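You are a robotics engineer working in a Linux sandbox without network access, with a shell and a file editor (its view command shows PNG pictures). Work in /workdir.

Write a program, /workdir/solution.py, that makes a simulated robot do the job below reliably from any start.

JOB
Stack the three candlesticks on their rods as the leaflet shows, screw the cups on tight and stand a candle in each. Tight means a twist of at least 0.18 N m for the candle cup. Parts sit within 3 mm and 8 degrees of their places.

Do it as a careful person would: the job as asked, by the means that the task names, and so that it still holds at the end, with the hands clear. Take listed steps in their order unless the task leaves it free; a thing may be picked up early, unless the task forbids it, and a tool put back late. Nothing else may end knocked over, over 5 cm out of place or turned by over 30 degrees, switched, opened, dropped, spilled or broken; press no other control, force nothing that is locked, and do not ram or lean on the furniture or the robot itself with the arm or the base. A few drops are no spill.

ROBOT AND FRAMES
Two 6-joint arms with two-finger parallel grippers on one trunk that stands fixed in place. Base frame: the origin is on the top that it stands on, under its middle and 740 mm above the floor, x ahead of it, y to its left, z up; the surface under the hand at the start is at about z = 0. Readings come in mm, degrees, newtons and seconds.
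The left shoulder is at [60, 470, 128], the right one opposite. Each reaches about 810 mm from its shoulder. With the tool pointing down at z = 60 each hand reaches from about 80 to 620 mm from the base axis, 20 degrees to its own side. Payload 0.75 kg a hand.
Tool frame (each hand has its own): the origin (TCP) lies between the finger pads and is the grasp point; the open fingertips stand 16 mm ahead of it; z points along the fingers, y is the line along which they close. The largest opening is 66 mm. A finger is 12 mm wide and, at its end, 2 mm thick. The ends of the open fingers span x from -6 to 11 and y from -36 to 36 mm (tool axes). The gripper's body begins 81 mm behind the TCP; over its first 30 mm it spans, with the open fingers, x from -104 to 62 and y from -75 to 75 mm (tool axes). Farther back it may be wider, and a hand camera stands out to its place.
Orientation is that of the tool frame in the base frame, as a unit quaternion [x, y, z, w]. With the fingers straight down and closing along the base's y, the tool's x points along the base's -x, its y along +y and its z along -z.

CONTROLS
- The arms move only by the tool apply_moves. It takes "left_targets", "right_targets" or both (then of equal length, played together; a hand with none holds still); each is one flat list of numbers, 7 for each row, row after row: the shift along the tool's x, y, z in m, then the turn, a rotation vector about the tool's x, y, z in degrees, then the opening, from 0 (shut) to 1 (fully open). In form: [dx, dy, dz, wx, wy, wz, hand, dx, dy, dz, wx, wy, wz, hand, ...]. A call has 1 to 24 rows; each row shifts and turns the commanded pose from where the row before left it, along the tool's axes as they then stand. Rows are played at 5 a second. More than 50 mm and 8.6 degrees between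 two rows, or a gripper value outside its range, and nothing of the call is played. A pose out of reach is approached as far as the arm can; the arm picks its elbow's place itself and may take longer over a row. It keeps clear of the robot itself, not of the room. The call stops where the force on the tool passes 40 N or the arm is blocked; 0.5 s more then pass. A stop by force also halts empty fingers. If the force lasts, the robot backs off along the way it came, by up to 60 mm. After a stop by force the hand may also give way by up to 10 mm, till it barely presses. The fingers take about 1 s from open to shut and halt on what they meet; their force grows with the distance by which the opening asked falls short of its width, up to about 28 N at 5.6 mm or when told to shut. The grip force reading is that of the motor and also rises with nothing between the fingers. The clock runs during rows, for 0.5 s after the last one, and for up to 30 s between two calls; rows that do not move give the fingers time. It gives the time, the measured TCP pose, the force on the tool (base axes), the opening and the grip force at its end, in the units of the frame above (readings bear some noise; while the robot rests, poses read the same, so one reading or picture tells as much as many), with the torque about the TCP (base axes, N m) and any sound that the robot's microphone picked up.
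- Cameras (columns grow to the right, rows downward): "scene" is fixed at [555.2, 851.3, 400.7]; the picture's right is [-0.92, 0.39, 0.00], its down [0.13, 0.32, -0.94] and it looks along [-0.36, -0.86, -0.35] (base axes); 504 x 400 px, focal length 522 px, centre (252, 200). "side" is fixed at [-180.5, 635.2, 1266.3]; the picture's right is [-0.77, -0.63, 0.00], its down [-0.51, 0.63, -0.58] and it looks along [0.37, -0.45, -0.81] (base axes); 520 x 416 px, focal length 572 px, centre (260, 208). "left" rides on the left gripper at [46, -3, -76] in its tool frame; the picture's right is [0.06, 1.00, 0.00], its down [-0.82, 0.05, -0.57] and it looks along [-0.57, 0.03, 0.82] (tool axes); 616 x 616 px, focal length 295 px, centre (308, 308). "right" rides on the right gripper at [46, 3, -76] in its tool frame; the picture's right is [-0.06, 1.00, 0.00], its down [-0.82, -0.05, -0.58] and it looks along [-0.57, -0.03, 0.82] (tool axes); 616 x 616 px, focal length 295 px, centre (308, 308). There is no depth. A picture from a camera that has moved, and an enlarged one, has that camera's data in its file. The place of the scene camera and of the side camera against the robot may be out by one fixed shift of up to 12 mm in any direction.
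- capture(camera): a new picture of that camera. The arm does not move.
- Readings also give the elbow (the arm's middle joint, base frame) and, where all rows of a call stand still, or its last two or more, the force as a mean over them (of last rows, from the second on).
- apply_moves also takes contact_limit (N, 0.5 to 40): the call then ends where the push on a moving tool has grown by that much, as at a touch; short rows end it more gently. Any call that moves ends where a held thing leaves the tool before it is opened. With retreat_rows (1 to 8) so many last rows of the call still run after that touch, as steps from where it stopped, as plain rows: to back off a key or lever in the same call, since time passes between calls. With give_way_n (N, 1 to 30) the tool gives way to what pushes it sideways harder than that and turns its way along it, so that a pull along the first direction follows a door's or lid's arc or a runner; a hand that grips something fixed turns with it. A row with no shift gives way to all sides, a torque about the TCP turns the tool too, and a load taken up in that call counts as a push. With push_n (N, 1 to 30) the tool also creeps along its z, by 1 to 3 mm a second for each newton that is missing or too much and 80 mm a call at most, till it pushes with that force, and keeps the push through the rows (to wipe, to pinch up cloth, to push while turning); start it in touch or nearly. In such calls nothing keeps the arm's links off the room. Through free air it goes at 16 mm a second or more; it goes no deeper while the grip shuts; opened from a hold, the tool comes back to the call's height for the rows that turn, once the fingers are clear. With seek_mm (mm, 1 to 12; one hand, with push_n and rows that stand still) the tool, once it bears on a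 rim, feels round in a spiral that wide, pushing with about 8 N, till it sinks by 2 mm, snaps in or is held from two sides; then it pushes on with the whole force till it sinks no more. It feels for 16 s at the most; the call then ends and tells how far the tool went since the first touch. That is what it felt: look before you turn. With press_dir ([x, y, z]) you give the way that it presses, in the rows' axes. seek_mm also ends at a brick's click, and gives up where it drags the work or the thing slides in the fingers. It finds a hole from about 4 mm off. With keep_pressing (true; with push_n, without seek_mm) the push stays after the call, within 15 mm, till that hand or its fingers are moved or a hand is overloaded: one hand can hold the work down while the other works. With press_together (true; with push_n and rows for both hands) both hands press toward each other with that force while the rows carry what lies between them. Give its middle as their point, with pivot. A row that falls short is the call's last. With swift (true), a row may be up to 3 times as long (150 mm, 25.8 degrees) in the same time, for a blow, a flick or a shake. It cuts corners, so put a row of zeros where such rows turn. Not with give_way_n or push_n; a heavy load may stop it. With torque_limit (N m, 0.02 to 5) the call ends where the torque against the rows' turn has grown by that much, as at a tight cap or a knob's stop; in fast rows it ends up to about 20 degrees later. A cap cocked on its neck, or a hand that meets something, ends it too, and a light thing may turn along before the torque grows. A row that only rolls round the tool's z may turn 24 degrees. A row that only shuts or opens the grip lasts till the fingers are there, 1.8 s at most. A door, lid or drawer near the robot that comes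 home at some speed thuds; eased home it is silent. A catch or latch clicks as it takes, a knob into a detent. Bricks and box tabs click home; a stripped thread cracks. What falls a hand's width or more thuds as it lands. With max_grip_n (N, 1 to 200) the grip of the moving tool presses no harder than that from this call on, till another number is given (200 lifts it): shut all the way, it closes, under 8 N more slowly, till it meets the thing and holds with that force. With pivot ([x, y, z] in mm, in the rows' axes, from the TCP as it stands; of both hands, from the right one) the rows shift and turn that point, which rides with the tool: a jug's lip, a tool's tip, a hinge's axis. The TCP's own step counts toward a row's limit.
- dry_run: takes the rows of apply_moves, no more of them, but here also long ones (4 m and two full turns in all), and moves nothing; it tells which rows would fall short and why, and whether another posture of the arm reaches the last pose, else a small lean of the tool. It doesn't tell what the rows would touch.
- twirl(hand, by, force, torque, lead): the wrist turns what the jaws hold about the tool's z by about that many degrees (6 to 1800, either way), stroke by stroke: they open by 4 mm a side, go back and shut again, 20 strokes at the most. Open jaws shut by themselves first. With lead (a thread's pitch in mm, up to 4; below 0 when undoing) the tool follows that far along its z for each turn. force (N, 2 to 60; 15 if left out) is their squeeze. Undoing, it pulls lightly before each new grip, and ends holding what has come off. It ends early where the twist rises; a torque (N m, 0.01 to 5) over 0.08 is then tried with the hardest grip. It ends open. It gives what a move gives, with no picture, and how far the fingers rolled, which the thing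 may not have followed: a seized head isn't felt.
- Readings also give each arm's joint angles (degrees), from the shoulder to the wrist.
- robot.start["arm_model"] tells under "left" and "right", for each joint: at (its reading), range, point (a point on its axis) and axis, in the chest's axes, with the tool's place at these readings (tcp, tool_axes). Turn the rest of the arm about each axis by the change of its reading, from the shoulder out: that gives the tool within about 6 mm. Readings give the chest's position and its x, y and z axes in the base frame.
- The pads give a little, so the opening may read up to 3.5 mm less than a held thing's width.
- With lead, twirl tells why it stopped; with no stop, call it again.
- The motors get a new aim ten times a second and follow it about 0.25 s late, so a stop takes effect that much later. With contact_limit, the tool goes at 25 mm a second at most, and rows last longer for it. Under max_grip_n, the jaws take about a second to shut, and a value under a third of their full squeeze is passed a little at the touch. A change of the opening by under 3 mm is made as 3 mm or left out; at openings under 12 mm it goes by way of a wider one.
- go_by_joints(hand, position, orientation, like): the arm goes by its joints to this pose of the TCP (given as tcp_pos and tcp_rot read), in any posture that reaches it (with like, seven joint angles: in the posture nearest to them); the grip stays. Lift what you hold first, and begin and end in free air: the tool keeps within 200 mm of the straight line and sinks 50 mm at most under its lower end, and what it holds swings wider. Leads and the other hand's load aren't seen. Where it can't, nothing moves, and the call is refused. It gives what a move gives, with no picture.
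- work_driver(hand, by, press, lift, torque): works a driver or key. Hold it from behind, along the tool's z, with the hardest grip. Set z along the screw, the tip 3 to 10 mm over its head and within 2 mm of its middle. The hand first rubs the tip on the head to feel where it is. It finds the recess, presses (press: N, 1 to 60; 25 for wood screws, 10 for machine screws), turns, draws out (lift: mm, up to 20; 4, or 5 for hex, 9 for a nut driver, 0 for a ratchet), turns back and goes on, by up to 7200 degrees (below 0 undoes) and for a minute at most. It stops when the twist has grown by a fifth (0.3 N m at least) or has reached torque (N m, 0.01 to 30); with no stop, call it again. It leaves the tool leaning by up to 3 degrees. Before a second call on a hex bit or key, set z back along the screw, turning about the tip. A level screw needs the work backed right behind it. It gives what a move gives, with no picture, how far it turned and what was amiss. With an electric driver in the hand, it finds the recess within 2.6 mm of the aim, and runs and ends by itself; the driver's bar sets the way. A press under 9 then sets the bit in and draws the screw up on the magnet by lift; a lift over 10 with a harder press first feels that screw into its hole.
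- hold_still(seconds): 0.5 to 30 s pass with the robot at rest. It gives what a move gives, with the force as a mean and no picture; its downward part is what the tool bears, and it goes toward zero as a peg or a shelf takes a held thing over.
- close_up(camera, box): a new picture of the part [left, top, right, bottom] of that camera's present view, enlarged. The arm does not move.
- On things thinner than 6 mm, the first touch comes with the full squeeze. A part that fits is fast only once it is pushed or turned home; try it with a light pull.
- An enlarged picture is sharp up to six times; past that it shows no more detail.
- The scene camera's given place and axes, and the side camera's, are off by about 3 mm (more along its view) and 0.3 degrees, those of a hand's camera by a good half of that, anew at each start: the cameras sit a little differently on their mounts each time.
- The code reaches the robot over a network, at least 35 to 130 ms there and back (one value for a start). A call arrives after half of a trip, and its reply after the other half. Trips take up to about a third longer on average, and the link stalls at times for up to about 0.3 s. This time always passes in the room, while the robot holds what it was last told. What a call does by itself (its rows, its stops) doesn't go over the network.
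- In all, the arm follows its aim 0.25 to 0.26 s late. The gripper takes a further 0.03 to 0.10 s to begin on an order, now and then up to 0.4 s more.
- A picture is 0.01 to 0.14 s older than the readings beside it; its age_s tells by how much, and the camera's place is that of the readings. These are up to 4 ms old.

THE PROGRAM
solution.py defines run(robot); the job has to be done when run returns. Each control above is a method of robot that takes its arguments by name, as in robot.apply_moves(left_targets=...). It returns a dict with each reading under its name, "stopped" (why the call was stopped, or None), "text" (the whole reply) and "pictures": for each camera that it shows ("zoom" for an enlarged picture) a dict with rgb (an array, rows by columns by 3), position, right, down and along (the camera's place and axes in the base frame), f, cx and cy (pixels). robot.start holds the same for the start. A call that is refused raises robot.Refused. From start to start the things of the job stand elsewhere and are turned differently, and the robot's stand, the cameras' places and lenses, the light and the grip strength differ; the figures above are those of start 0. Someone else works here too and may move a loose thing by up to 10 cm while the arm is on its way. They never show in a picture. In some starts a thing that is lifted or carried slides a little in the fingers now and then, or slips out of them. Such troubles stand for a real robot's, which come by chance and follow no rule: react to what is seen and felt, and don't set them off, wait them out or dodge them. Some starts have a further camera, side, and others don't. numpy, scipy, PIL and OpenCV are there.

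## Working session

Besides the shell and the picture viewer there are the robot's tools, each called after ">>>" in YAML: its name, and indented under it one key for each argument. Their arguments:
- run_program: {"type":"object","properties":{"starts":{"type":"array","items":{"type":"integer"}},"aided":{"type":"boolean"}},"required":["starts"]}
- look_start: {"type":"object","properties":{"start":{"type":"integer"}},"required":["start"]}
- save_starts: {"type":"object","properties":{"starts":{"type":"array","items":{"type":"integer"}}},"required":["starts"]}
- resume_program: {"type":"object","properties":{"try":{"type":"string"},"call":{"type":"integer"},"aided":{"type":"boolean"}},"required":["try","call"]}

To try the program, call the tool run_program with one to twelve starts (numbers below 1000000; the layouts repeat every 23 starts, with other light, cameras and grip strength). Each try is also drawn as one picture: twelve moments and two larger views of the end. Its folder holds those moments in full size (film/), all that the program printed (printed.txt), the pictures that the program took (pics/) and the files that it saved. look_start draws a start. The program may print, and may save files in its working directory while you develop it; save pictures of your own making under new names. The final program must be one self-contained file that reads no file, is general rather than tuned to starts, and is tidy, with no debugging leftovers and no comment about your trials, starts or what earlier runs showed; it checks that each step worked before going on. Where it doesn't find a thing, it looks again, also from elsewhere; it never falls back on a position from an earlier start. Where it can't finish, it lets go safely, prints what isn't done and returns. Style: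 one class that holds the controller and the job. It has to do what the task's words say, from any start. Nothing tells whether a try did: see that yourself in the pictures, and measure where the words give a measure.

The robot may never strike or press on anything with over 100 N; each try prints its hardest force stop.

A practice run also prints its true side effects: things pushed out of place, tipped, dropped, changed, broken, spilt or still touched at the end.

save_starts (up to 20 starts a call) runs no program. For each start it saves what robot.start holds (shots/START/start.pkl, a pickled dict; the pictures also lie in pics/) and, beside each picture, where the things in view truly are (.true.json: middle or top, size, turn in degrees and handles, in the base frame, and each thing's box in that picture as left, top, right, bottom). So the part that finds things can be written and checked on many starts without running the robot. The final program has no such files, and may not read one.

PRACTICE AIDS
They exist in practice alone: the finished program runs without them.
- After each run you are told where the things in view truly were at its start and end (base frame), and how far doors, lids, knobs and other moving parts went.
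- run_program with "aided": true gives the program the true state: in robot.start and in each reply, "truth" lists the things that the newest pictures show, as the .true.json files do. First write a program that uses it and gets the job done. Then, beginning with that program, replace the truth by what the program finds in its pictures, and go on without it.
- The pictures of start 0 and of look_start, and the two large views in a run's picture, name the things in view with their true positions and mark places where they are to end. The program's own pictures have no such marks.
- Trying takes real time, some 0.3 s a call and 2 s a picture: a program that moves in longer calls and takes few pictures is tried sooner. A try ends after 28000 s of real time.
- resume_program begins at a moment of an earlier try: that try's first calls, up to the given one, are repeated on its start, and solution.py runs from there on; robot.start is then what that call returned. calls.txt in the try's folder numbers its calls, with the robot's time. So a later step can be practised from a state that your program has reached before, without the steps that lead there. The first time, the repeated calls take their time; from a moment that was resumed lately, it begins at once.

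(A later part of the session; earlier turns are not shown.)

```bash
cd /workdir; cat src/45_map* src/50_plan*
```

```text
    # ---- The map of the table ------------------------------------------------------------

    def mosaic(self, views, height):
        """Brightness, warmth and redness in plan view, as most of the views see them."""
        stack = np.full((len(views), *PLAN_SHAPE, 3), np.inf, np.float32)
        for layer, view in zip(stack, views):
            tint, seen = self.flatten(self.register(view), self.tint(view), height)
            layer[seen] = tint[seen]
        stack.sort(0)
        count = np.isfinite(stack).sum(0)
        median = np.take_along_axis(stack, count[None] // 2, 0)[0]
        return np.moveaxis(np.where(count > 0, median, np.nan), -1, 0)

    @staticmethod
    def rectangle(likeness, size, top, span=90):
        """The prism of that size whose rim stands out best in a plan view, and by how much."""
        likeness = np.nan_to_num(np.clip(likeness, -1, 1)).astype(np.float32)
        inner = np.round(np.array(size) / PLAN_CELL).astype(int)
        boxes = np.array([inner - 10, inner, inner + 10])
        areas = np.diff(boxes.prod(1))

        def best_at(yaw):
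            warp = cv2.getRotationMatrix2D((PLAN_SHAPE[1] / 2, PLAN_SHAPE[0] / 2), yaw, 1)
            warp[:, 2] += 320 - np.array(PLAN_SHAPE[::-1]) / 2
            turned = cv2.warpAffine(likeness, warp, (640, 640))
            core, inside, whole = (cv2.boxFilter(turned, -1, box, normalize=False) for box in boxes)
            contrast = (inside - core) / areas[0] - (whole - inside) / areas[1]
            _, score, _, cell = cv2.minMaxLoc(contrast)
            cell = cv2.invertAffineTransform(warp) @ np.append(cell - (1 - inner % 2) / 2, 1)
            return score / 2, yaw, cell * PLAN_CELL + PLAN_CORNER

        rough = max(map(best_at, np.arange(-span, span, 3.0) - 90), key=lambda fit: fit[0])[1]
        score, yaw, centre = max(map(best_at, rough + np.arange(-2, 2.1, 0.4)), key=lambda fit: fit[0])
        return prism(centre, top, size=size, yaw=np.radians(yaw)), score

    def map_plank(self, views):
        """Finds the plank, and from it about where the rods are."""
        _, warm, red = self.mosaic(views, PLANK_TOP)
        likeness = np.minimum((red - 0.028) / 0.015, (warm + 0.15) / 0.03)
        plank, score = self.rectangle(likeness, PLANK_SIZE, PLANK_TOP)
        if score < 0.4:
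            return False
        along = turn(2, plank[6])[:, 0]
        if not self.rods:
            self.rods = [Record(stack=[]) for _ in ROD_TIPS]
        elif along @ (self.rods[2].tip - self.rods[0].tip) < 0:
            along = -along
        for i, rod in enumerate(self.rods):
            rod.tip = np.append(plank[:2], ROD_TIPS[i]) + along * (i - 1) * ROD_SPACING
        self.plank = plank
        return True

    def map_table(self, views):
        """Finds the mat, the rack, the leaflet and whatever else stands behind the mat."""
        bright, warm, red = self.mosaic(views, MAT_TOP / 2)
        brown = np.minimum((red + 0.022) / 0.012, (warm + 0.17) / 0.03)
        self.mat = self.rectangle(brown, MAT_SIZE, MAT_TOP, 30)[0]
        away = turn(2, self.mat[6])[:2, 1]
        behind = (self.cells - self.mat[:2]) @ away - MAT_SIZE[1] / 2
        paper = np.where((behind > -30) & (behind < 130), (-0.2 - warm) / 0.04, 0)
        paper = cv2.morphologyEx(np.nan_to_num(paper), cv2.MORPH_CLOSE, np.ones((1, 17)))
        foot = self.rectangle(paper, (LEAFLET_WIDTH, 60), 0, 30)[0]
        leaflet = prism(foot[:2] + turn(2, foot[6])[:2, 1] * 120, LEAFLET_TOP, 0,
                        (LEAFLET_WIDTH, 300), foot[6], LEAFLET_SLOPE)
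        odd = (behind > 50) & ((warm < -0.22) | (bright < -0.3) | (red > 0.04))
        odd = cv2.morphologyEx(np.uint8(odd), cv2.MORPH_OPEN, np.ones((11, 11)))[::8, ::8] > 0
        others = [prism(cell, 220, 18) for cell in self.cells[::8, ::8][odd]
                  if distances(np.append(cell, 0), leaflet)[0] > 40]
        bright, warm, red = self.mosaic(views, RACK_TOP)
        pale = np.minimum.reduce([(-0.02 - red) / 0.012, (bright - 0.08) / 0.08, (warm + 0.1) / 0.03])
        rack = self.rectangle(pale, RACK_SIZE, RACK_TOP)[0]
        bases = [prism(shoulder, top, radius) for shoulder in SHOULDER.values()
                 for top, radius in ((22, 105), (85, 68), (165, 55))]
        post = [prism((0, 0), 50, 60), prism((0, 0), 900, 32)]
        wall = prism(self.mat[:2] + turn(2, self.mat[6])[:2, 0] * (MAT_SIZE[0] / 2 + WALL_GAP + 200),
                     2000, size=(400, 2000), yaw=self.mat[6])
        self.fixtures = [leaflet, rack, wall, *others, *bases, *post]

    def floor(self, point):
        """The height of the mat or the table under a point."""
        return MAT_TOP if distances(point * [1, 1, 0], self.mat)[0] < 0 else 0.0

    def bulk(self, part):
        """A loose part as an obstacle."""
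        top = part.centre[2] + self.resting_height(part.kind, -part.axis)
        lean = np.hypot(*part.axis[:2])
        length = max(2 * HALF[part.kind] * lean - RADIUS[part.kind], 0)
        return prism(part.centre, top + 6 * (part.kind == "candle") * part.axis[2], RADIUS[part.kind],
                     (length, 0), np.arctan2(part.axis[1], part.axis[0]))

    @staticmethod
    def plank_under(tips):
        along = tips[2] - tips[0]
        return prism(tips[1], PLANK_TOP, size=PLANK_SIZE, yaw=np.arctan2(along[1], along[0]))

    def move_rod(self, rod, point):
        rod.tip = np.append(point[:2], rod.tip[2])
        self.plank = self.plank_under([rod.tip for rod in self.rods])

    def obstacles(self, *spared):
        """All that stands on the table, the plank first, but for the spared parts and rods."""
        prisms = [self.plank.copy(), *self.fixtures]
        prisms += [self.bulk(part) for part in self.parts if not any(part is s for s in spared)]
        for rod in self.rods:
            if any(rod is s for s in spared):
                prisms[0][2] -= 16
                continue
            prisms.append(prism(rod.tip, rod.tip[2], 4))
            prisms += [self.bulk(Record(kind=part.kind, centre=self.on_axis(rod, part.height), axis=UP))
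                       for part in rod.stack]
        return np.array(prisms)

    @staticmethod
    def on_axis(rod, height):
        return np.append(rod.tip[:2], height)

    @staticmethod
    def stack_top(rod):
        return max((part.height + HALF[part.kind] for part in rod.stack), default=PLANK_TOP)

    def plausible(self, part):
        """Whether a part that was seen rests on something, and is none that is already known."""
        lowest = part.centre[2] - self.resting_height(part.kind, part.axis)
        supports = np.array([self.plank, self.fixtures[1]])
        below = distances(part.centre * [1, 1, 0], supports) < 10
        return (-7 < lowest < supports[below, 2].max(initial=MAT_TOP) + 7
                and distances(part.centre, self.obstacles()[1:]).min() > 6)

    # ---- Keeping clear of things ---------------------------------------------------------

    @staticmethod
    def finger_balls(gap):
        right = FINGER + [0, gap / 2, 0, 0]
        return np.vstack([right, right * [1, -1, 1, 1]])

    @staticmethod
    def load_balls(load):
        radius, half = RADIUS[load.kind], HALF[load.kind]
        size = min(radius, half)
        offsets = np.vstack([ring(6) * (radius - size), np.linspace(-UP, UP, 5) * (half - size)])
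        return np.c_[load.centre + offsets @ frame(load.axis).T, np.full(len(offsets), size)]

    def clearance(self, hand, q, gap, prisms, load=None):
        """For each posture, how far the arm keeps from the prisms, and how far from the ground.

        All but the fingers and the load count as thicker than they are.
        """
        balls = np.vstack([self.finger_balls(gap), *([self.load_balls(load)] if load else []), BODY])
        position, rotation = self.pose(hand, q)
        elbow, wrist, nominal, _ = self.links(hand, q)
        forearm = wrist[:, None] + (elbow - wrist)[:, None] * FOREARM_BALLS[:, :1]
        points = np.hstack([position[:, None] + balls[:, :3] @ np.swapaxes(rotation, 1, 2), forearm])
        radii = np.r_[balls[:, 3], FOREARM_BALLS[:, 1]]
        berth = BERTH * (np.arange(len(radii)) >= len(balls) - len(BODY))
        near = prisms[(distances(position, prisms).min(0) < 330) | (prisms[:, 2] > 400)]
        own_base = distances(points + (nominal - position)[:, None], KEEP_OUT[hand])[..., 0]
        free = np.minimum(distances(points, near).min(-1, initial=999) - berth, own_base) - radii
        ground = np.minimum(distances(points, self.mat)[..., 0], points[..., 2]) - radii
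        return free.min(1), (ground - 4 * (radii > 10)).min(1)

    @staticmethod
    def off_base(hand, position):
        """How far a hand that is close by its arm's base has to draw away from it as it rises."""
        offset = (position - SHOULDER[hand]) * [1, 1, 0]
        return unit(offset) * np.clip((195 - np.linalg.norm(offset, axis=-1, keepdims=True)) / 45, 0, 1.3)

    def raised(self, hand, q, rise):
        """A posture with the wrist higher up, drawn in as far as its reach needs."""
        _, wrist, _, rotation = self.links(hand, q)
        offset = wrist + UP * rise - SHOULDER[hand]
        farthest = np.sqrt(max(max(585, np.linalg.norm(wrist - SHOULDER[hand])) ** 2 - offset[2] ** 2, 1))
        offset[:2] *= min(1, farthest / np.hypot(*offset[:2]))
        q = self.angles(hand, SHOULDER[hand] + offset + rotation[:, 2] * TOOL, rotation)
        return np.clip(q, LOW[hand], HIGH[hand])

    def route(self, hand, goal):
        """The corners of a short joint path to a posture that keeps clear of everything."""
        arm, start, prisms = self.arms[hand], self.arms[hand].aim, self.obstacles()
        best, rises = None, (0, 40, 90, 150, 230)
        for up, down in sorted(product(rises, rises), key=sum):
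            corners = [start, self.raised(hand, start, up), self.raised(hand, goal, down), goal]
            path = np.vstack([start, self.paced(hand, corners, 0.45, ease=False)])
            gap = self.finger_gap(hand)
            free = np.minimum(*self.clearance(hand, path, gap, prisms, arm.load))
            run = np.r_[0, np.cumsum(self.step_sizes(hand, path))] * 12
            need = np.minimum(np.minimum(free[0] + run, free[-1] + run[-1] - run), 32) - 2
            lack = (need - free).max()
            if best is None or lack < best[0] - 1:
                best = lack, corners[1:]
            if lack <= 0:
                break
        return best[1]

    def travel(self, hand, goal):
        """Takes a hand to a posture, with the other one out of its way."""
        for other, arm in self.arms.items():
            if other != hand and not arm.parked:
                self.park(other)
        self.go(hand, goal)

    def go(self, hand, goal):
        self.arms[hand].trim = np.zeros(3)
        for _ in range(3):
            stopped = self.drive(hand, self.route(hand, goal))
            if not stopped and np.linalg.norm(self.tool(hand)[0] - self.pose(hand, goal)[0]) < 22:
                return
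            self.recover(hand)
        raise RuntimeError(f"the {hand} arm is blocked")

    def recover(self, hand):
        """After a stop: rises a little, makes the command known again and checks on the load."""
        self.set_gap(hand, self.arms[hand].gap)
        position, rotation = self.tool(hand)
        self.line(hand, position + UP * 20, rotation)
        self.sync(hand)
        self.check_load(hand)

    def check_load(self, hand):
        arm = self.arms[hand]
        if arm.load and not self.holds(hand, arm.load.kind):
            kind, arm.load = arm.load.kind, None
            self.lose(kind, self.tool(hand)[0], f"slipped out of the {hand} hand")

    def lose(self, kind, point, how):
        """Notes where a part was last known to be, and breaks off what was being done with it."""
        self.lost.append((kind, point))
        raise RuntimeError(f"a {kind} {how}")

    def lookout(self, hand, x, y, z, heading, lean):
        side = SIDE[hand]
        return self.solve(hand, np.array([x, y * side, z], float), facing_down(heading * side, lean))[0]

    def park(self, hand):
        self.go(hand, self.lookout(hand, *PARKING))
        self.arms[hand].parked = True

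    # ---- Choosing how to hold things -----------------------------------------------------

    @staticmethod
    def hold(kind, tilt):
        """A part's pose in the tool's axes, when held at that tilt."""
        height, reach = GRIP[kind] if abs(tilt) < 120 else (0, 9)
        axis = facing_down(0, tilt)[2]
        pad = np.array([0 if kind == "cup" else PAD_X, 0, reach])
        return Record(kind=kind, axis=axis, centre=pad - axis * height)

    @staticmethod
    def opening(kind):
        return min(2 * RADIUS[kind] + (22 if kind == "cup" else 14), FULL_GAP)

    def way_out(self, hand, position, rotation):
        """The direction in which open fingers leave a part: up, and away from a base close by."""
        out, closing = UP + self.off_base(hand, position), rotation[..., 1]
        return unit(out - closing * (out * closing).sum(-1, keepdims=True))

    @staticmethod
    def carrying(load, centre, axis, like):
        """The tool pose, turned least from `like`, that puts a load at a pose."""
        rotation = swing(like @ load.axis, axis) @ like
        return centre - rotation @ load.centre, rotation

    def ways(self, hand, load, centre, axis, rise, prisms, slack=0.0):
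        """The ways round in which a hand can bring a load to a pose from above, best first."""
        rotation = frame(axis) @ turn(2, np.radians(np.arange(0, 360, 7.5))) @ frame(load.axis).T
        position = centre - rotation @ load.centre
        above = position + self.way_out(hand, position, rotation) * rise
        q, usable = self.solve(hand, np.stack([position, above]), np.stack([rotation] * 2), slack)
        kept = np.nonzero(usable.all(0) & (rotation[:, 2, 2] < -0.3))[0]
        if not len(kept):
            return []
        q, gap = q[:, kept], self.opening(load.kind)
        free, ground = (values.reshape(2, -1).min(0)
                        for values in self.clearance(hand, q.reshape(-1, 6), gap, prisms))
        spare = np.minimum(q - LOW[hand], HIGH[hand] - q).min((0, 2))
        cost = (40 * np.exp(-free / 6) + 4 * np.exp(-free / 25) + 3 * np.exp(-ground)
                + 3 * np.exp(-spare / 0.1) + q[0, :, 3] ** 2 + 0.25 * q[0, :, 5] ** 2
                + 3 * rotation[kept, 2, 1] ** 2
                + sum(12 * np.exp(-((q[0] - way.q) ** 2).sum(1) / 0.15)
                      for way in self.shunned if way.hand == hand))
        return [Record(hand=hand, position=position[kept[i]], rotation=rotation[kept[i]],
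                       q=q[0, i], above=q[1, i], cost=cost[i])
                for i in np.argsort(cost) if cost[i] < 120]

    def choose(self, ways, task):
        """The best of the ways; it is noted, to be shunned if a setback follows."""
        if not ways:
            raise RuntimeError(f"there is no way to {task}")
        self.chosen = ways[:1]
        return ways[0]

    def costs(self, kind, centre, axis, rise, prisms, tilts=TILTS):
        """The cost of holding a part at a pose, for each hand and tilt that can."""
        options = {(hand, tilt): self.ways(hand, self.hold(kind, tilt), centre, axis, rise, prisms)
                   for hand in SIDE for tilt in tilts}
        return {key: ways[0].cost for key, ways in options.items() if ways}

    def seat(self, kind, rod):
        """A part's centre on a rod: where it comes to rest, and where it is about to go on."""
        rest = self.stack_top(rod) + HALF[kind] - CUP_DEPTH * (kind == "candle")
        entry = max(self.stack_top(rod), rod.tip[2]) + HALF[kind]
        return self.on_axis(rod, rest), self.on_axis(rod, entry)

    def fitting_ways(self, hand, load, rod, slack=0.0):
        """The ways round in which a hand can put a load on a rod."""
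        rest, entry = self.seat(load.kind, rod)
        lowest = self.on_axis(rod, max(rest[2], self.lowest_release(load, rod)))
        return self.ways(hand, load, lowest, UP, entry[2] - lowest[2] + 16, self.obstacles(rod), slack)

    @staticmethod
    def lowest_release(load, rod):
        """The height of a load's centre at which the rod's tip nears the palm."""
        return rod.tip[2] - (PALM - 7 + load.centre[2]) / max(-load.axis[2], 0.5)

    def fitting_costs(self, kind, rod):
        """The cost of putting a part on a rod, for each hand and tilt that can."""
        tilts = {"cup": (0,), "candle": (0, 10, 20, 30, 40)}.get(kind, (0, 10, 20, 30))
        options = {(hand, tilt): self.fitting_ways(hand, self.hold(kind, tilt), rod)
                   for hand in SIDE for tilt in tilts}
        return {(hand, tilt): ways[0].cost + ((tilt - 17) / 14) ** 2
                for (hand, tilt), ways in options.items() if ways}

    def picking_costs(self, part):
        return self.costs(part.kind, part.centre, part.axis, HOVER, self.obstacles(part))

    @staticmethod
    def cheapest(first, second):
        """The least cost of one hold that does for two poses, and that hold."""
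        return min(((first[key] + second[key], key) for key in first if key in second),
                   default=(1000, None))

    def free_spots(self, part, prisms):
        """Roomy, level places within easy reach of both hands, or else of one."""
        cells = self.cells[::4, ::4].reshape(-1, 2)
        cells = np.c_[cells, np.zeros(len(cells))][(abs(cells - [310, 0]) < [200, 420]).all(1)]
        room = distances(cells, prisms).min(1)
        edge = abs(distances(cells, self.mat + [0, 0, 900, 0, 0, 0, 0, 0])[:, 0])
        beyond = []
        for hand, side in SIDE.items():
            x, y, _ = (cells - SHOULDER[hand]).T
            beyond.append(np.maximum.reduce([np.hypot(x, y) - 570, -side * y * 0.33 - x, 0 * x]))
        size = max(RADIUS[part.kind], HALF[part.kind] * (part.axis[2] < 0.7))
        left, spots = (room > size + 16) & (edge > size + 5), []
        for shares in [(1, 1)] * 6 + [(1, 0.1), (0.1, 1)] * 3:
            worth = np.where(left, np.minimum(room, 85) - np.dot(shares, beyond), -np.inf)
            if left.any():
                spots.append(cells[worth.argmax()])
                left &= np.linalg.norm(cells - spots[-1], axis=1) > 40
        return [spot + UP * self.floor(spot) for spot in spots]

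    def relay(self, part, picking, fitting):
        """Where and how best to set a part down on its way: cost, hold, centre and axis."""
        kind, prisms, options = part.kind, self.obstacles(part), []
        spots = self.free_spots(part, prisms)
        for axes in ([UP], ring(8)):
            for spot, axis in product(spots, axes):
                centre = spot + UP * self.resting_height(kind, axis)
                there = self.costs(kind, centre, axis, HOVER, prisms)
                cost, key = self.cheapest(picking, there)
                slanted = [c + 20 for (_, tilt), c in there.items() if 35 < abs(tilt) < 55]
                onward = min([self.cheapest(there, fitting)[0], *(slanted if axis[2] < 0.5 else [])])
                options.append((cost + onward, key, centre, axis))
            if options and (part.axis[2] > 0.7 or min(option[0] for option in options) < 60):
                break
        return min(options, key=lambda option: option[0], default=(1000, None, None, None))

    def next_move(self, kind, rods):
        """The part to take and its rod, by the pairing that is easiest as a whole."""
        parts = [part for part in self.parts if part.kind == kind]
        picking = [self.picking_costs(part) for part in parts]
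        fitting = [self.fitting_costs(kind, rod) for rod in rods]
        table = np.array([[min(self.cheapest(a, b)[0], 25 + min(a.values(), default=200)) + 30 * part.misses
                           for b in fitting] for a, part in zip(picking, parts)])
        i, j = min(zip(*linear_sum_assignment(table)), key=lambda pair: table[pair])
        return parts[i], rods[j], picking[i], fitting[j]
```

```bash
cd /workdir; cat src/55_find* src/70_job* src/90_run*
```

```text
    # ---- Finding things ------------------------------------------------------------------

    def vantages(self, point, height, hands=SIDE):
        """Postures that show a point from close by, each next one from a new side."""
        options = []
        for hand, tilt in product(hands, (0, 20, 35)):
            load = self.hold("disc", tilt)
            ways = self.ways(hand, load, point + UP * height, UP, 0, self.obstacles())
            options += [way for way in ways if way.cost < 9]
        chosen = []
        for way in options:
            way.eye = way.position + way.rotation @ self.arms[way.hand].eye
        while options and len(chosen) < 3:
            chosen.append(min(options, key=lambda way: way.cost + sum(
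                20 * np.exp(-np.linalg.norm(way.eye - other.eye) / 35) for other in chosen)))
        return chosen

    def sight_rod(self, hand, rod, reach):
        fit = self.inspect(hand, "rod", rod.tip, [UP], reach, 0.25, upright=True, scales=(1,))
        return fit if fit and abs(fit.centre[2] - rod.tip[2]) < 12 else None

    def measure_rods(self):
        """Sights the rods' tips from several sides, and calibrates the arms on them too."""
        groups = [Record(kind="rod", centre=rod.tip, axis=UP, sightings=[]) for rod in self.rods]
        for hand, (rod, group) in product(SIDE, zip(self.rods, groups)):
            for way in self.vantages(rod.tip, 45, [hand]):
                self.travel(hand, way.q)
                group.sightings += filter(None, [self.sight_rod(hand, rod, 9)])
        groups = [group for group in groups if len(group.sightings) > 1]
        self.adjust(self.groups + groups)
        for rod, group in product(self.rods, groups):
            if np.linalg.norm(group.centre - rod.tip) < 20:
                self.move_rod(rod, group.centre)
        self.rods_known = len(groups) == len(self.rods)

    def adopt(self, sighting):
        """Takes a part that was seen into the list of loose parts."""
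        part = Record(kind=sighting.kind, misses=0)
        self.note(part, sighting)
        self.parts.append(part)
        return part

    def note(self, part, sighting):
        """Takes over a part's pose, as upright or as lying level if it nearly is."""
        part.centre, part.axis = sighting.centre.copy(), sighting.axis
        if part.axis[2] > np.cos(np.radians(4)):
            part.axis = UP
        elif abs(part.axis[2]) < np.sin(np.radians(3)):
            part.axis = unit(part.axis * [1, 1, 0])
        part.centre[2] = max(part.centre[2], self.resting_height(part.kind, part.axis) - 2)

    def forget(self, part):
        self.parts = [other for other in self.parts if other is not part]

    def missing(self, kind):
        """How many parts of a kind are unaccounted for; one that keeps failing may be a false one."""
        known = [part for part in self.parts if part.misses < 2]
        known += [part for rod in self.rods for part in rod.stack]
        return COUNT[kind] - sum(part.kind == kind for part in known)

    def survey(self):
        """Looks the table over, calibrates the arms and finds the parts and the rods."""
        views, sightings, self.parts, self.groups = [], [], [], []
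        for hand in SIDE:
            self.sync(hand)
            self.park(hand)
        for hand in SIDE:
            first = []
            for lookout in LOOKOUTS[-1::-3]:
                self.travel(hand, self.lookout(hand, *lookout))
                first.append(self.capture(hand))
            self.calibrate_camera(hand, first)
            for lookout in LOOKOUTS:
                self.travel(hand, self.lookout(hand, *lookout))
                views.append(self.capture(hand))
                sightings += self.spot(views[-1], COUNT)
        groups = self.calibrate_arms(sightings)
        self.map_table(views)
        if not self.map_plank(views):
            self.find_rods()
        for group in groups:
            if group.support > 0.25 and self.missing(group.kind) > 0 and self.plausible(group):
                self.groups.append(group)
                self.adopt(group)
        self.measure_rods()
        for part, group in zip(self.parts, self.groups):
            self.note(part, group)
        for group in groups:
            if self.missing(group.kind) > 0 and self.plausible(group):
                self.search([group.kind], group.centre, everywhere=False)
        self.search(COUNT)

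    def fresh_lookouts(self):
        """Postures near the lookouts, a new choice each time, that keep clear of everything."""
        for hand, lookout in product(SIDE, LOOKOUTS):
            shifted = lookout + self.random.uniform(-1, 1, 5) * [25, 25, 0, 25, 0] - [0, 0, 25, 0, 0]
            goal = self.lookout(hand, *shifted)
            for _ in range(5):
                if self.clearance(hand, goal[None], FULL_GAP, self.obstacles())[0][0] > 25:
                    yield hand, goal
                    break
                goal = self.raised(hand, goal, 30)

    def look_from(self, hand, goal):
        self.arms[hand].gap = FULL_GAP
        self.travel(hand, goal)
        return self.capture(hand)

    def search(self, kinds, near=None, everywhere=True):
        """Looks for missing parts, first near a point and then from all the lookouts."""
        postures = [(way.hand, way.q) for height in (120, 190) if near is not None
                    for way in self.vantages(near * [1, 1, 0], height)[:2 + everywhere]]
        for hand, goal in chain(postures, self.fresh_lookouts() if everywhere else []):
            kinds = [kind for kind in kinds if self.missing(kind) > 0]
            if not kinds:
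                return
            prisms = self.obstacles()

            def unexplained(point):
                on_plank = distances(point * [1, 1, 0], self.plank)[0] < 5
                return distances(point, prisms).min() > 0 and (on_plank or not 45 < point[2] < 70)

            for fit in self.spot(self.look_from(hand, goal), kinds, unexplained, (MAT_TOP, PLANK_TOP)):
                if fit.score > 0.28 and self.missing(fit.kind) > 0 and self.plausible(fit):
                    self.adopt(fit)

    def sight_rods(self):
        """Looks at the top of each rod that has no candle on it; tells whether all were seen."""
        for rod in self.rods:
            if rod.stack and rod.stack[-1].kind == "candle":
                continue
            for way in self.vantages(self.on_axis(rod, max(self.stack_top(rod), rod.tip[2])), 60):
                self.travel(way.hand, way.q)
                if self.find_top(way.hand, rod) is not None:
                    break
            else:
                return False
        return True

    def find_rods(self):
        """Finds the rods anew, and if they are not near their old places, the plank first."""
        if not self.rods or not self.sight_rods():
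            views = [self.look_from(hand, goal) for hand, goal in self.fresh_lookouts()]
            if not self.map_plank(views) or not self.sight_rods():
                raise RuntimeError("the plank with its rods was not found")
        self.rods_known = True

    # ---- The job -------------------------------------------------------------------------

    def move_one(self, kind, rods):
        """Takes one part of a kind to one of the rods, or to a spot on the way there."""
        if not any(part.kind == kind for part in self.parts):
            raise RuntimeError(f"no loose {kind} was found")
        part, rod, picking, fitting = self.next_move(kind, rods)
        cost, key = self.cheapest(picking, fitting)
        spot = None
        if cost > 25:
            relay_cost, relay_key, *relay_spot = self.relay(part, picking, fitting)
            if relay_cost + 10 < cost:
                key, spot = relay_key, relay_spot
        part.misses += 1
        if key is None:
            raise RuntimeError(f"a {kind} is out of reach")
        hand, tilt = key
        self.pick(hand, part, tilt)
        if spot:
            self.set_down(hand, *spot)
        elif kind == "cup":
            self.screw_on(hand, rod)
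        else:
            self.put_on(hand, rod)
        self.chosen, self.shunned = [], self.shunned if spot else []

    def regroup(self):
        """After a setback: frees the hands and finds what is no longer where it was."""
        self.free_hands()
        if not self.rods_known:
            self.find_rods()
        while self.lost:
            self.retrieve(*self.lost.pop())
        for rod in self.rods:
            if any(part.loose for part in rod.stack):
                self.screw_on_again(rod)

    def retrieve(self, kind, near):
        """Looks for a missing part on the table, and then on the rods that are due to get one."""
        self.search([kind], near)
        for rod in self.open_places(kind, dict(STEPS)[kind]):
            if self.missing(kind) > 0 and self.sits(kind, rod) and kind == "cup":
                rod.stack[-1].loose, rod.stack[-1].start = True, rod.stack[-1].height + 5

    def free_hands(self):
        for hand, arm in self.arms.items():
            if arm.load:
                self.put_aside(hand)

    def persist(self, action, tries):
        """Repeats an action, through setbacks, until it has nothing left to do."""
        for _ in range(tries):
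            try:
                if not action():
                    return True
            except RuntimeError as setback:
                print(f"Setback: {setback}.")
            except self.robot.Refused as refusal:
                print(f"Setback: {refusal}")
                for hand in SIDE:
                    self.sync(hand)
            self.chosen, self.shunned = [], self.shunned + self.chosen
        return False

    def open_places(self, kind, numbers):
        return [self.rods[i] for i in numbers if all(part.kind != kind for part in self.rods[i].stack)]

    def advance(self, kind, numbers):
        """Works on a step of the leaflet; tells whether there was anything left to do."""
        if not any(part.kind == kind and part.misses not in (2, 5) for part in self.parts):
            self.lost = self.lost or [(kind, None)]
        self.regroup()
        rods = self.open_places(kind, numbers)
        if rods:
            outer = [rod for rod in rods if rod is not self.rods[1]]
            self.move_one(kind, outer if outer and kind == "candle" else rods)
        return bool(rods)

    def build(self):
        """Does the whole job, or as much of it as can be done in order."""
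        steps = list(STEPS)
        if self.persist(self.survey, 2):
            self.persist(self.draw_plank, 2)
            while steps and self.persist(partial(self.advance, *steps[0]), 10 + 4 * len(steps[0][1])):
                steps.pop(0)
        self.persist(self.free_hands, 3)
        for hand in SIDE:
            self.persist(partial(self.park, hand), 2)
        for kind, numbers in steps:
            count = len(self.open_places(kind, numbers) if self.rods else numbers)
            print(f"Not done: {count} of {len(numbers)} in the step '{kind}'.")


def run(robot):
    cv2.setNumThreads(1)
    CandlestickBuilder(robot).build()
```

```bash
cd /workdir; cat src/60_handle*
```

```text
    # ---- Picking up and setting down -----------------------------------------------------

    def holds(self, hand, kind):
        return -8 < self.finger_gap(hand) - 2 * RADIUS[kind] < 4

    def close_in(self, hand, position, rotation, heights, tolerance=0.0, leeway=0):
        """Comes down toward a pose in free air, each step correcting what the last left over.

        From the third step on it ends as soon as the tool is in line within the tolerance.
        If the robot keeps the hand off its base, the aim is shifted by up to the leeway.
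        """
        arm, out = self.arms[hand], self.way_out(hand, position, rotation)
        for number, height in enumerate(heights):
            stopped = self.line(hand, position + out * height, rotation)
            miss = self.tool(hand)[0] - position - out * height
            if stopped or np.linalg.norm(miss) > (9 if number == len(heights) - 1 else 18):
                self.recover(hand)
                shift = unit(self.off_base(hand, position)) * 3
                if stopped == "out of reach" and leeway > 0 and shift.any():
                    return self.close_in(hand, position + shift, rotation, heights, 0, leeway - 3)
                raise RuntimeError(f"the {hand} hand met something")
            if number >= 2 and np.hypot(miss[0], miss[1]) < tolerance:
                break
            if np.linalg.norm(miss) > 0.4:
                arm.trim = arm.trim - np.clip(0.75 * miss, -3, 3)

    def withdraw(self, hand, rise):
        """Lifts the hand straight off what is between its fingers."""
        arm = self.arms[hand]
        position, rotation = self.pose(hand, arm.aim)
        position = np.append((position - arm.trim)[:2], self.tool(hand)[0][2])
        if self.line(hand, position + self.way_out(hand, position, rotation) * rise, rotation):
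            self.recover(hand)

    def look_again(self, hand, part):
        """Measures a loose part anew; it is forgotten if it is gone."""
        axes = np.vstack([part.axis, self.postures(part.kind)])
        fit = (self.inspect(hand, part.kind, part.centre, cone(part.axis, 9, 7), 10, 0.3, 0.1)
               or self.inspect(hand, part.kind, part.centre, axes, 22, 0.24, 0.1))
        if not fit:
            self.forget(part)
            self.lose(part.kind, part.centre, "was not where it had been")
        if part.kind in BEADS and fit.score < 0.45 and np.linalg.norm(fit.centre - part.centre) < 5:
            fit.axis = part.axis
        if part.kind in REVERSIBLE and fit.axis[2] < 0.3 and fit.axis @ part.axis < 0:
            fit.axis = -fit.axis
        self.note(part, fit)

    def pick(self, hand, part, tilt):
        """Takes a loose part up."""
        load, kind = self.hold(part.kind, tilt), part.kind
        for _ in range(3):
            ways = self.ways(hand, load, part.centre, part.axis, HOVER, self.obstacles(part), 0.5)
            way = self.choose(ways, f"come at a {kind}")
            self.arms[hand].gap = self.opening(kind)
            self.travel(hand, way.above)
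            centre, axis = part.centre, part.axis
            self.look_again(hand, part)
            if np.linalg.norm(part.centre - centre) < 7 and angle_between(part.axis, axis) < 8:
                break
        else:
            raise RuntimeError(f"a {kind} looked different from each side")
        position, rotation = self.carrying(load, part.centre, part.axis, way.rotation)
        self.close_in(hand, position, rotation, (24, 8, 0), leeway=9)
        self.set_gap(hand, 0)
        if not self.holds(hand, kind):
            self.set_gap(hand, self.opening(kind))
            self.withdraw(hand, HOVER)
            self.look_again(hand, part)
            raise RuntimeError(f"the fingers missed a {kind}")
        position, rotation = self.tool(hand)
        load.centre = (part.centre - position) @ rotation * [1, 0, 1]
        self.arms[hand].load = load
        self.forget(part)
        self.withdraw(hand, HOVER)
        self.measure_load(hand)

    def measure_load(self, hand):
        """Looks at how the load sits in the fingers."""
        load = self.arms[hand].load
        position, rotation = self.tool(hand)
        centre, axis = position + rotation @ load.centre, rotation @ load.axis
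        axes = [rotation @ turn(1, np.radians(lean)) @ load.axis for lean in range(-24, 25, 6)]
        fit = self.inspect(hand, load.kind, centre, axes, 7, scales=(0.96, 1, 1.04))
        if fit:
            load.centre = (fit.centre - fit.view.tcp) @ fit.view.tool
            load.axis = fit.axis @ fit.view.tool * np.sign(fit.axis @ axis)
        self.check_load(hand)

    def let_go(self, hand):
        arm = self.arms[hand]
        self.set_gap(hand, self.opening(arm.load.kind))
        arm.load = None

    def set_down(self, hand, centre, axis):
        """Puts the load down on a free spot."""
        load = self.arms[hand].load
        way = self.choose(self.ways(hand, load, centre, axis, HOVER / 2, self.obstacles(), 0.5),
                          f"set a {load.kind} down")
        self.travel(hand, way.above)
        self.measure_load(hand)
        position, rotation = self.carrying(load, centre, axis, way.rotation)
        self.close_in(hand, position, rotation, (12, 5))
        self.line(hand, position - UP * 1.5, rotation, 0.15)
        self.let_go(hand)
        part = self.adopt(Record(kind=load.kind, centre=centre, axis=axis))
        self.withdraw(hand, HOVER)
        self.look_again(hand, part)

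    def put_aside(self, hand):
        """Frees a hand by setting its load down on a free spot, upright if it can."""
        load, prisms = self.arms[hand].load, self.obstacles()
        spots, options = self.free_spots(Record(kind=load.kind, axis=ring(1)[0]), prisms), []
        for axis, spot in product([UP, *ring(8)], spots):
            centre = spot + UP * self.resting_height(load.kind, axis)
            options += [(way.cost + 15 * (1 - axis[2]), centre, axis)
                        for way in self.ways(hand, load, centre, axis, HOVER / 2, prisms)[:1]]
        if options:
            return self.set_down(hand, *min(options, key=lambda option: option[0])[1:])
        self.let_go(hand)
        self.lose(load.kind, self.tool(hand)[0], "could not be set down")

    # ---- Bringing the rods within reach --------------------------------------------------

    def shortfall(self, tips):
        """By how much in all the hands, pointing straight down, fall short of the rods' tips."""
        lacks = []
        for hand, side in SIDE.items():
            offsets = tips + UP * (TOOL + 55) - SHOULDER[hand]
            waist = self.solve(hand, tips + UP * 20, facing_down(0))[0][:, 0] * -side
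            beyond = (waist - np.radians(max(np.abs(WAIST[hand])) - 1.5)) * np.hypot(*offsets.T[:2])
            lacks.append(np.maximum(np.linalg.norm(offsets, axis=1) - 597, beyond))
        return np.maximum(np.min(lacks, 0), 0).sum()

    def plan_drag(self, origin):
        """The rod to draw the plank by, the shift, and where the rods' tips will then be."""
        tips, options = np.array([rod.tip for rod in self.rods]), []
        for number, way, length in product(range(3), ring(24), range(5, 66, 5)):
            moved = tips + way * length
            if number != 1:
                trail = tips[number] + (tips[1] - tips[number]) * 2.4
                along = unit((trail - moved[number]) * [1, 1, 0])
                spacing = abs(np.arange(3) - number)[:, None] * ROD_SPACING
                moved[:, :2] = (moved[number] + along * spacing)[:, :2]
            if (np.linalg.norm(moved[1] - origin[1]) > 42
                    or angle_between(moved[2] - moved[0], origin[2] - origin[0]) > 18):
                continue
            plank = self.plank_under(moved)
            crowding = sum(max(RADIUS[part.kind] + 6 - distances(part.centre * [1, 1, 0], plank)[0], 0)
                           for part in self.parts)
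            cost = 2 * self.shortfall(moved) + 0.2 * np.linalg.norm(moved - tips) + 0.7 * crowding
            options.append((cost, self.rods[number], way * length, moved))
        return min(options, key=lambda option: option[0], default=(0, None, None, tips))[1:]

    def draw_plank(self):
        """Slides the plank a little, by a bare rod, if a cup could not be screwed on where it is."""
        origin = np.array([rod.tip for rod in self.rods])
        for _ in range(3):
            lack = self.shortfall(np.array([rod.tip for rod in self.rods]))
            if lack < 3:
                return
            rod, shift, tips = self.plan_drag(origin)
            if self.shortfall(tips) > lack - 2:
                return
            options = [(way, grip) for hand, tilt in product(SIDE, (0, 10, 20, 30))
                       for grip in [self.hold("rod", tilt)]
                       for way in self.ways(hand, grip, rod.tip, UP, 85, self.obstacles(rod))]
            if not options:
                return
            way, grip = min(options, key=lambda option: option[0].cost
                            - 2 * abs(option[0].rotation[:, 1] @ unit(shift)))
            hand = way.hand
            self.arms[hand].gap = self.opening("rod")
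            self.travel(hand, way.above)
            self.find_top(hand, rod)
            position, rotation = self.carrying(grip, rod.tip, UP, way.rotation)
            self.close_in(hand, position, rotation, (40, 15, 0))
            self.set_gap(hand, 0)
            self.rods_known = False
            for share in (0.5, 1, 1):
                self.line(hand, position + shift * share + UP * 2, rotation, 0.1)
                miss = (self.tool(hand)[0] - position - shift * share) * [1, 1, 0]
                self.arms[hand].trim = self.arms[hand].trim - np.clip(0.7 * miss, -6, 6)
            self.relax(hand, 1)
            self.set_gap(hand, self.opening("rod"))
            self.withdraw(hand, 85)
            for each, tip in zip(self.rods, tips):
                self.move_rod(each, tip)
            self.find_rods()

    # ---- Putting parts on the rods -------------------------------------------------------

    def shows(self, hand, points):
        """Which points, given in tool axes, the camera sees past the load and the fingers."""
        arm, load = self.arms[hand], self.arms[hand].load
        sight = arm.eye + (points[:, None] - arm.eye) * np.linspace(0.1, 1, 40)[:, None]
        along = (sight - load.centre) @ load.axis
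        aside = np.linalg.norm(cross(sight - load.centre, load.axis), axis=-1)
        margin = RADIUS["cup"] - 2 if load.kind == "candle" else 6
        behind = (abs(along) < HALF[load.kind] + 1) & (aside < RADIUS[load.kind] + margin)
        balls = self.finger_balls(2 * RADIUS[load.kind])
        apart = np.linalg.norm(sight[:, :, None] - balls[:, :3], axis=-1) - balls[:, 3]
        seen = (points - arm.eye) @ arm.gaze.T
        in_view = abs(seen[:, :2]).max(1) < 0.85 * seen[:, 2]
        return in_view & ~behind.any(1) & (apart.min((1, 2)) > 7)

    def peek(self, hand, rod, like):
        """A posture near the way onto a rod from which the camera sees the rod's top."""
        load = self.arms[hand].load
        entry = self.seat(load.kind, rod)[1]
        position, rotation = self.carrying(load, entry, UP, like)
        offsets = np.array(list(product(range(-60, 41, 10), range(-50, 51, 10), range(12, 61, 8))))
        offsets = offsets @ frame(UP, -rotation[:, 0] + rotation[:, 2]).T
        q, usable = self.solve(hand, position + offsets, rotation)
        points = (entry - UP * HALF[load.kind] - position - offsets) @ rotation
        sight = unit((points - self.arms[hand].eye) @ rotation.T)
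        cost = np.linalg.norm(offsets, axis=1) + 50 * np.hypot(*sight.T[:2]) / -sight[:, 2]
        options = np.nonzero(usable & self.shows(hand, points))[0]
        if not len(options):
            return self.solve(hand, position + UP * 14, rotation)[0]
        options = options[np.argsort(cost[options])][:60]
        free = self.clearance(hand, q[options], 2 * RADIUS[load.kind], self.obstacles(), load)[0]
        return q[options[np.argmin(cost[options] + 10 * np.maximum(11 - free, 0))]]

    def find_top(self, hand, rod):
        """Where the top of a rod, or of the cup on it, is seen to be; None if it is not seen."""
        if self.stack_top(rod) > rod.tip[2]:
            fit = self.sight_cup(hand, self.on_axis(rod, rod.stack[-1].height))
            top = fit and fit.centre + UP * HALF["cup"]
        else:
            fit = self.sight_rod(hand, rod, 6) or self.sight_rod(hand, rod, 20)
            ray = fit and fit.centre - fit.view.eye
            top = fit and fit.view.eye + ray * (rod.tip[2] - fit.view.eye[2]) / ray[2]
        if fit:
            self.move_rod(rod, top)
        return top

    def sight_cup(self, hand, centre):
        return (self.inspect(hand, "cup", centre, [UP], 6, 0.26, 0.3, upright=True)
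                or self.inspect(hand, "cup", centre, [UP], 20, 0.19, 0.3, upright=True))

    def load_centre(self, hand):
        position, rotation = self.tool(hand)
        return position + rotation @ self.arms[hand].load.centre

    def lower(self, hand, start, depth, rotation):
        """Lowers the load from a centre, with a light push if it sticks; gives how far it sank."""
        origin, asked, sunk = start - rotation @ self.arms[hand].load.centre, 0.0, 0.0
        while sunk < depth - 1.5:
            further = min(asked + (7 if sunk < 5 else 22), sunk + 22, depth + min(asked - sunk, 9))
            if further < asked + 1:
                break
            asked = further
            if self.line(hand, origin - UP * asked, rotation, 0.17):
                self.recover(hand)
                return 0.0
            sunk = start[2] - self.load_centre(hand)[2]
        if asked > sunk + 4:
            self.relax(hand)
        return start[2] - self.load_centre(hand)[2]

    def line_up(self, hand, rod):
        """Brings the load just over a rod or its cup; gives the centre at entry and the tool's axes."""
        load = self.arms[hand].load
        for _ in range(3):
            ways = self.fitting_ways(hand, load, rod, 0.7)
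            way = self.choose(ways, f"bring a {load.kind} to its rod")
            self.travel(hand, self.peek(hand, rod, way.rotation))
            self.measure_load(hand)
            expected, top = rod.tip, self.find_top(hand, rod)
            if top is None:
                self.rods_known = False
                raise RuntimeError("a rod was not where it had been")
            if np.linalg.norm(rod.tip - expected) < 5:
                break
        entry = top + UP * HALF[load.kind]
        position, rotation = self.carrying(load, entry, UP, way.rotation)
        tolerance = 0.4 if load.kind in ("cup", "candle") else 0.7
        self.close_in(hand, position, rotation, (12, 8, 5, 4, 3, 2.5, 2), tolerance)
        return entry, rotation

    def put_on(self, hand, rod):
        """Threads the load onto a rod, or stands it in the rod's cup, and checks that it sits."""
        load = self.arms[hand].load
        rest = self.seat(load.kind, rod)[0][2]
        for _ in range(4):
            entry, rotation = self.line_up(hand, rod)
            depth = entry[2] - max(rest + 0.5, self.lowest_release(load, rod))
            sunk = self.lower(hand, entry, depth, rotation)
            if sunk > min(depth - 3, 9):
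                break
            self.withdraw(hand, 15 + max(sunk, 0))
        else:
            raise RuntimeError(f"a {load.kind} would not go on")
        self.let_go(hand)
        self.withdraw(hand, max(sunk + 22, HOVER))
        self.check_seat(hand, load.kind, rod)

    def sits(self, kind, rod, hand=None):
        """Looks whether a part sits in its place, from elsewhere if need be, and counts it."""
        rest = self.seat(kind, rod)[0]
        rod.stack.append(Record(kind=kind, height=rest[2], loose=False))
        top = self.on_axis(rod, max(rod.tip[2], self.stack_top(rod)))
        try:
            for way in [None] * bool(hand) + self.vantages(top, 40):
                if way:
                    hand = way.hand
                    self.travel(hand, way.q)
                fit = self.inspect(hand, kind, rest, cone(UP, 6, 6), 6, colour=0.05)
                scale = [1, 1, 0.5 if kind == "cup" else 0.8]
                if fit and np.linalg.norm((fit.centre - rest) * scale) < 4.5:
                    return True
        except RuntimeError as setback:
            print(f"Setback: {setback}.")
        rod.stack.pop()
        return False

    def check_seat(self, hand, kind, rod):
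        if not self.sits(kind, rod, hand):
            self.lose(kind, rod.tip, "did not come to sit in its place")

    # ---- Screwing the cups on ------------------------------------------------------------

    def start_thread(self, hand, rod):
        """Presses the cup lightly onto its rod and turns it, until it is seen to have gone on."""
        load = self.arms[hand].load
        for _ in range(5):
            entry, rotation = self.line_up(hand, rod)
            self.line(hand, entry - UP * (THREAD_LEAD_IN + 1) - rotation @ load.centre, rotation, 0.17)
            self.twist(hand, HIGH[hand][5], 0.3, torque_limit=SNUG)
            self.measure_load(hand)
            centre = self.load_centre(hand)
            if centre[2] < entry[2] - THREAD_LEAD_IN / 2:
                self.relax(hand)
                self.let_go(hand)
                return centre
            self.withdraw(hand, 20)
            self.sync(hand)
        raise RuntimeError("a cup would not go on")

    def regrip(self, hand, rod, angle, pad):
        """Turns the open hand back and takes the cup anew; gives where the cup is."""
        centre = self.on_axis(rod, rod.stack[-1].height)
        self.twist(hand, angle, 0.95)
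        fit = self.sight_cup(hand, centre)
        if not fit:
            self.withdraw(hand, HOVER)
            fit = self.sight_cup(hand, centre)
        if not fit:
            rod.stack.pop()
            self.rods_known = False
            self.lose("cup", centre, "came off its rod")
        self.move_rod(rod, fit.centre)
        rod.stack[-1].height = fit.centre[2]
        grip = self.hold("cup", 0)
        grip.centre[0] = pad
        position, rotation = self.carrying(grip, fit.centre, UP, self.tool(hand)[1])
        self.close_in(hand, position, rotation, (1, 0.5, 0, 0, 0), 0.6)
        self.set_gap(hand, 0)
        return fit.centre

    def stroke(self, hand, by, speed, torque, drift):
        """Turns the cup on and lets go of it; tells whether the twist grew to that torque.

        Meanwhile the hand presses down and against the plank's drift, to keep the plank in place.
        """
        self.relax(hand, 7, -np.clip(drift, -6, 6) * [1, 1, 0])
        goal = min(self.arms[hand].aim[5] + np.radians(by), HIGH[hand][5])
        stopped = self.twist(hand, goal, speed, torque_limit=torque)
        if stopped and torque > SNUG:
            self.twist(hand, self.arms[hand].aim[5] + np.radians(6), speed, torque_limit=1.0)
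        self.relax(hand)
        self.set_gap(hand, self.opening("cup"))
        if stopped:
            self.recover(hand)
        return "torque" in (stopped or "")

    def tighten(self, hand, rod):
        """Runs a cup that is on its rod down to the plate, slowly at the end, and tightens it."""
        start, torques = self.on_axis(rod, rod.stack[-1].start), list(TIGHT)
        for _ in range(14):
            drift = self.regrip(hand, rod, LOW[hand][5] + 0.05, 0) - start
            if not self.stroke(hand, 360, 0.4 if drift[2] > -1.8 else 0.22, SNUG, drift):
                continue
            drift = self.regrip(hand, rod, -0.5, PAD_X) - start
            if drift[2] > -2.5:
                self.set_gap(hand, self.opening("cup"))
                continue
            if self.stroke(hand, 45, 0.12, torques[0], drift):
                break
            torques = torques[1:] or torques
        else:
            print("Not done: a cup did not come tight.")
        self.withdraw(hand, HOVER)
        rod.stack.pop()
        self.check_seat(hand, "cup", rod)

    def screw_on(self, hand, rod):
        height = self.start_thread(hand, rod)[2]
        rod.stack.append(Record(kind="cup", height=height, start=height, loose=True))
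        self.tighten(hand, rod)

    def screw_on_again(self, rod):
        """Comes back to a cup that is on its rod but not yet tight."""
        grip, centre = self.hold("cup", 0), self.on_axis(rod, rod.stack[-1].height)
        ways = [way for hand in SIDE
                for way in self.ways(hand, grip, centre, UP, 25, self.obstacles(rod), 0.7)]
        way = self.choose(sorted(ways, key=lambda way: way.cost), "come at a cup on its rod")
        self.arms[way.hand].gap = self.opening("cup")
        self.travel(way.hand, way.above)
        self.tighten(way.hand, rod)
```

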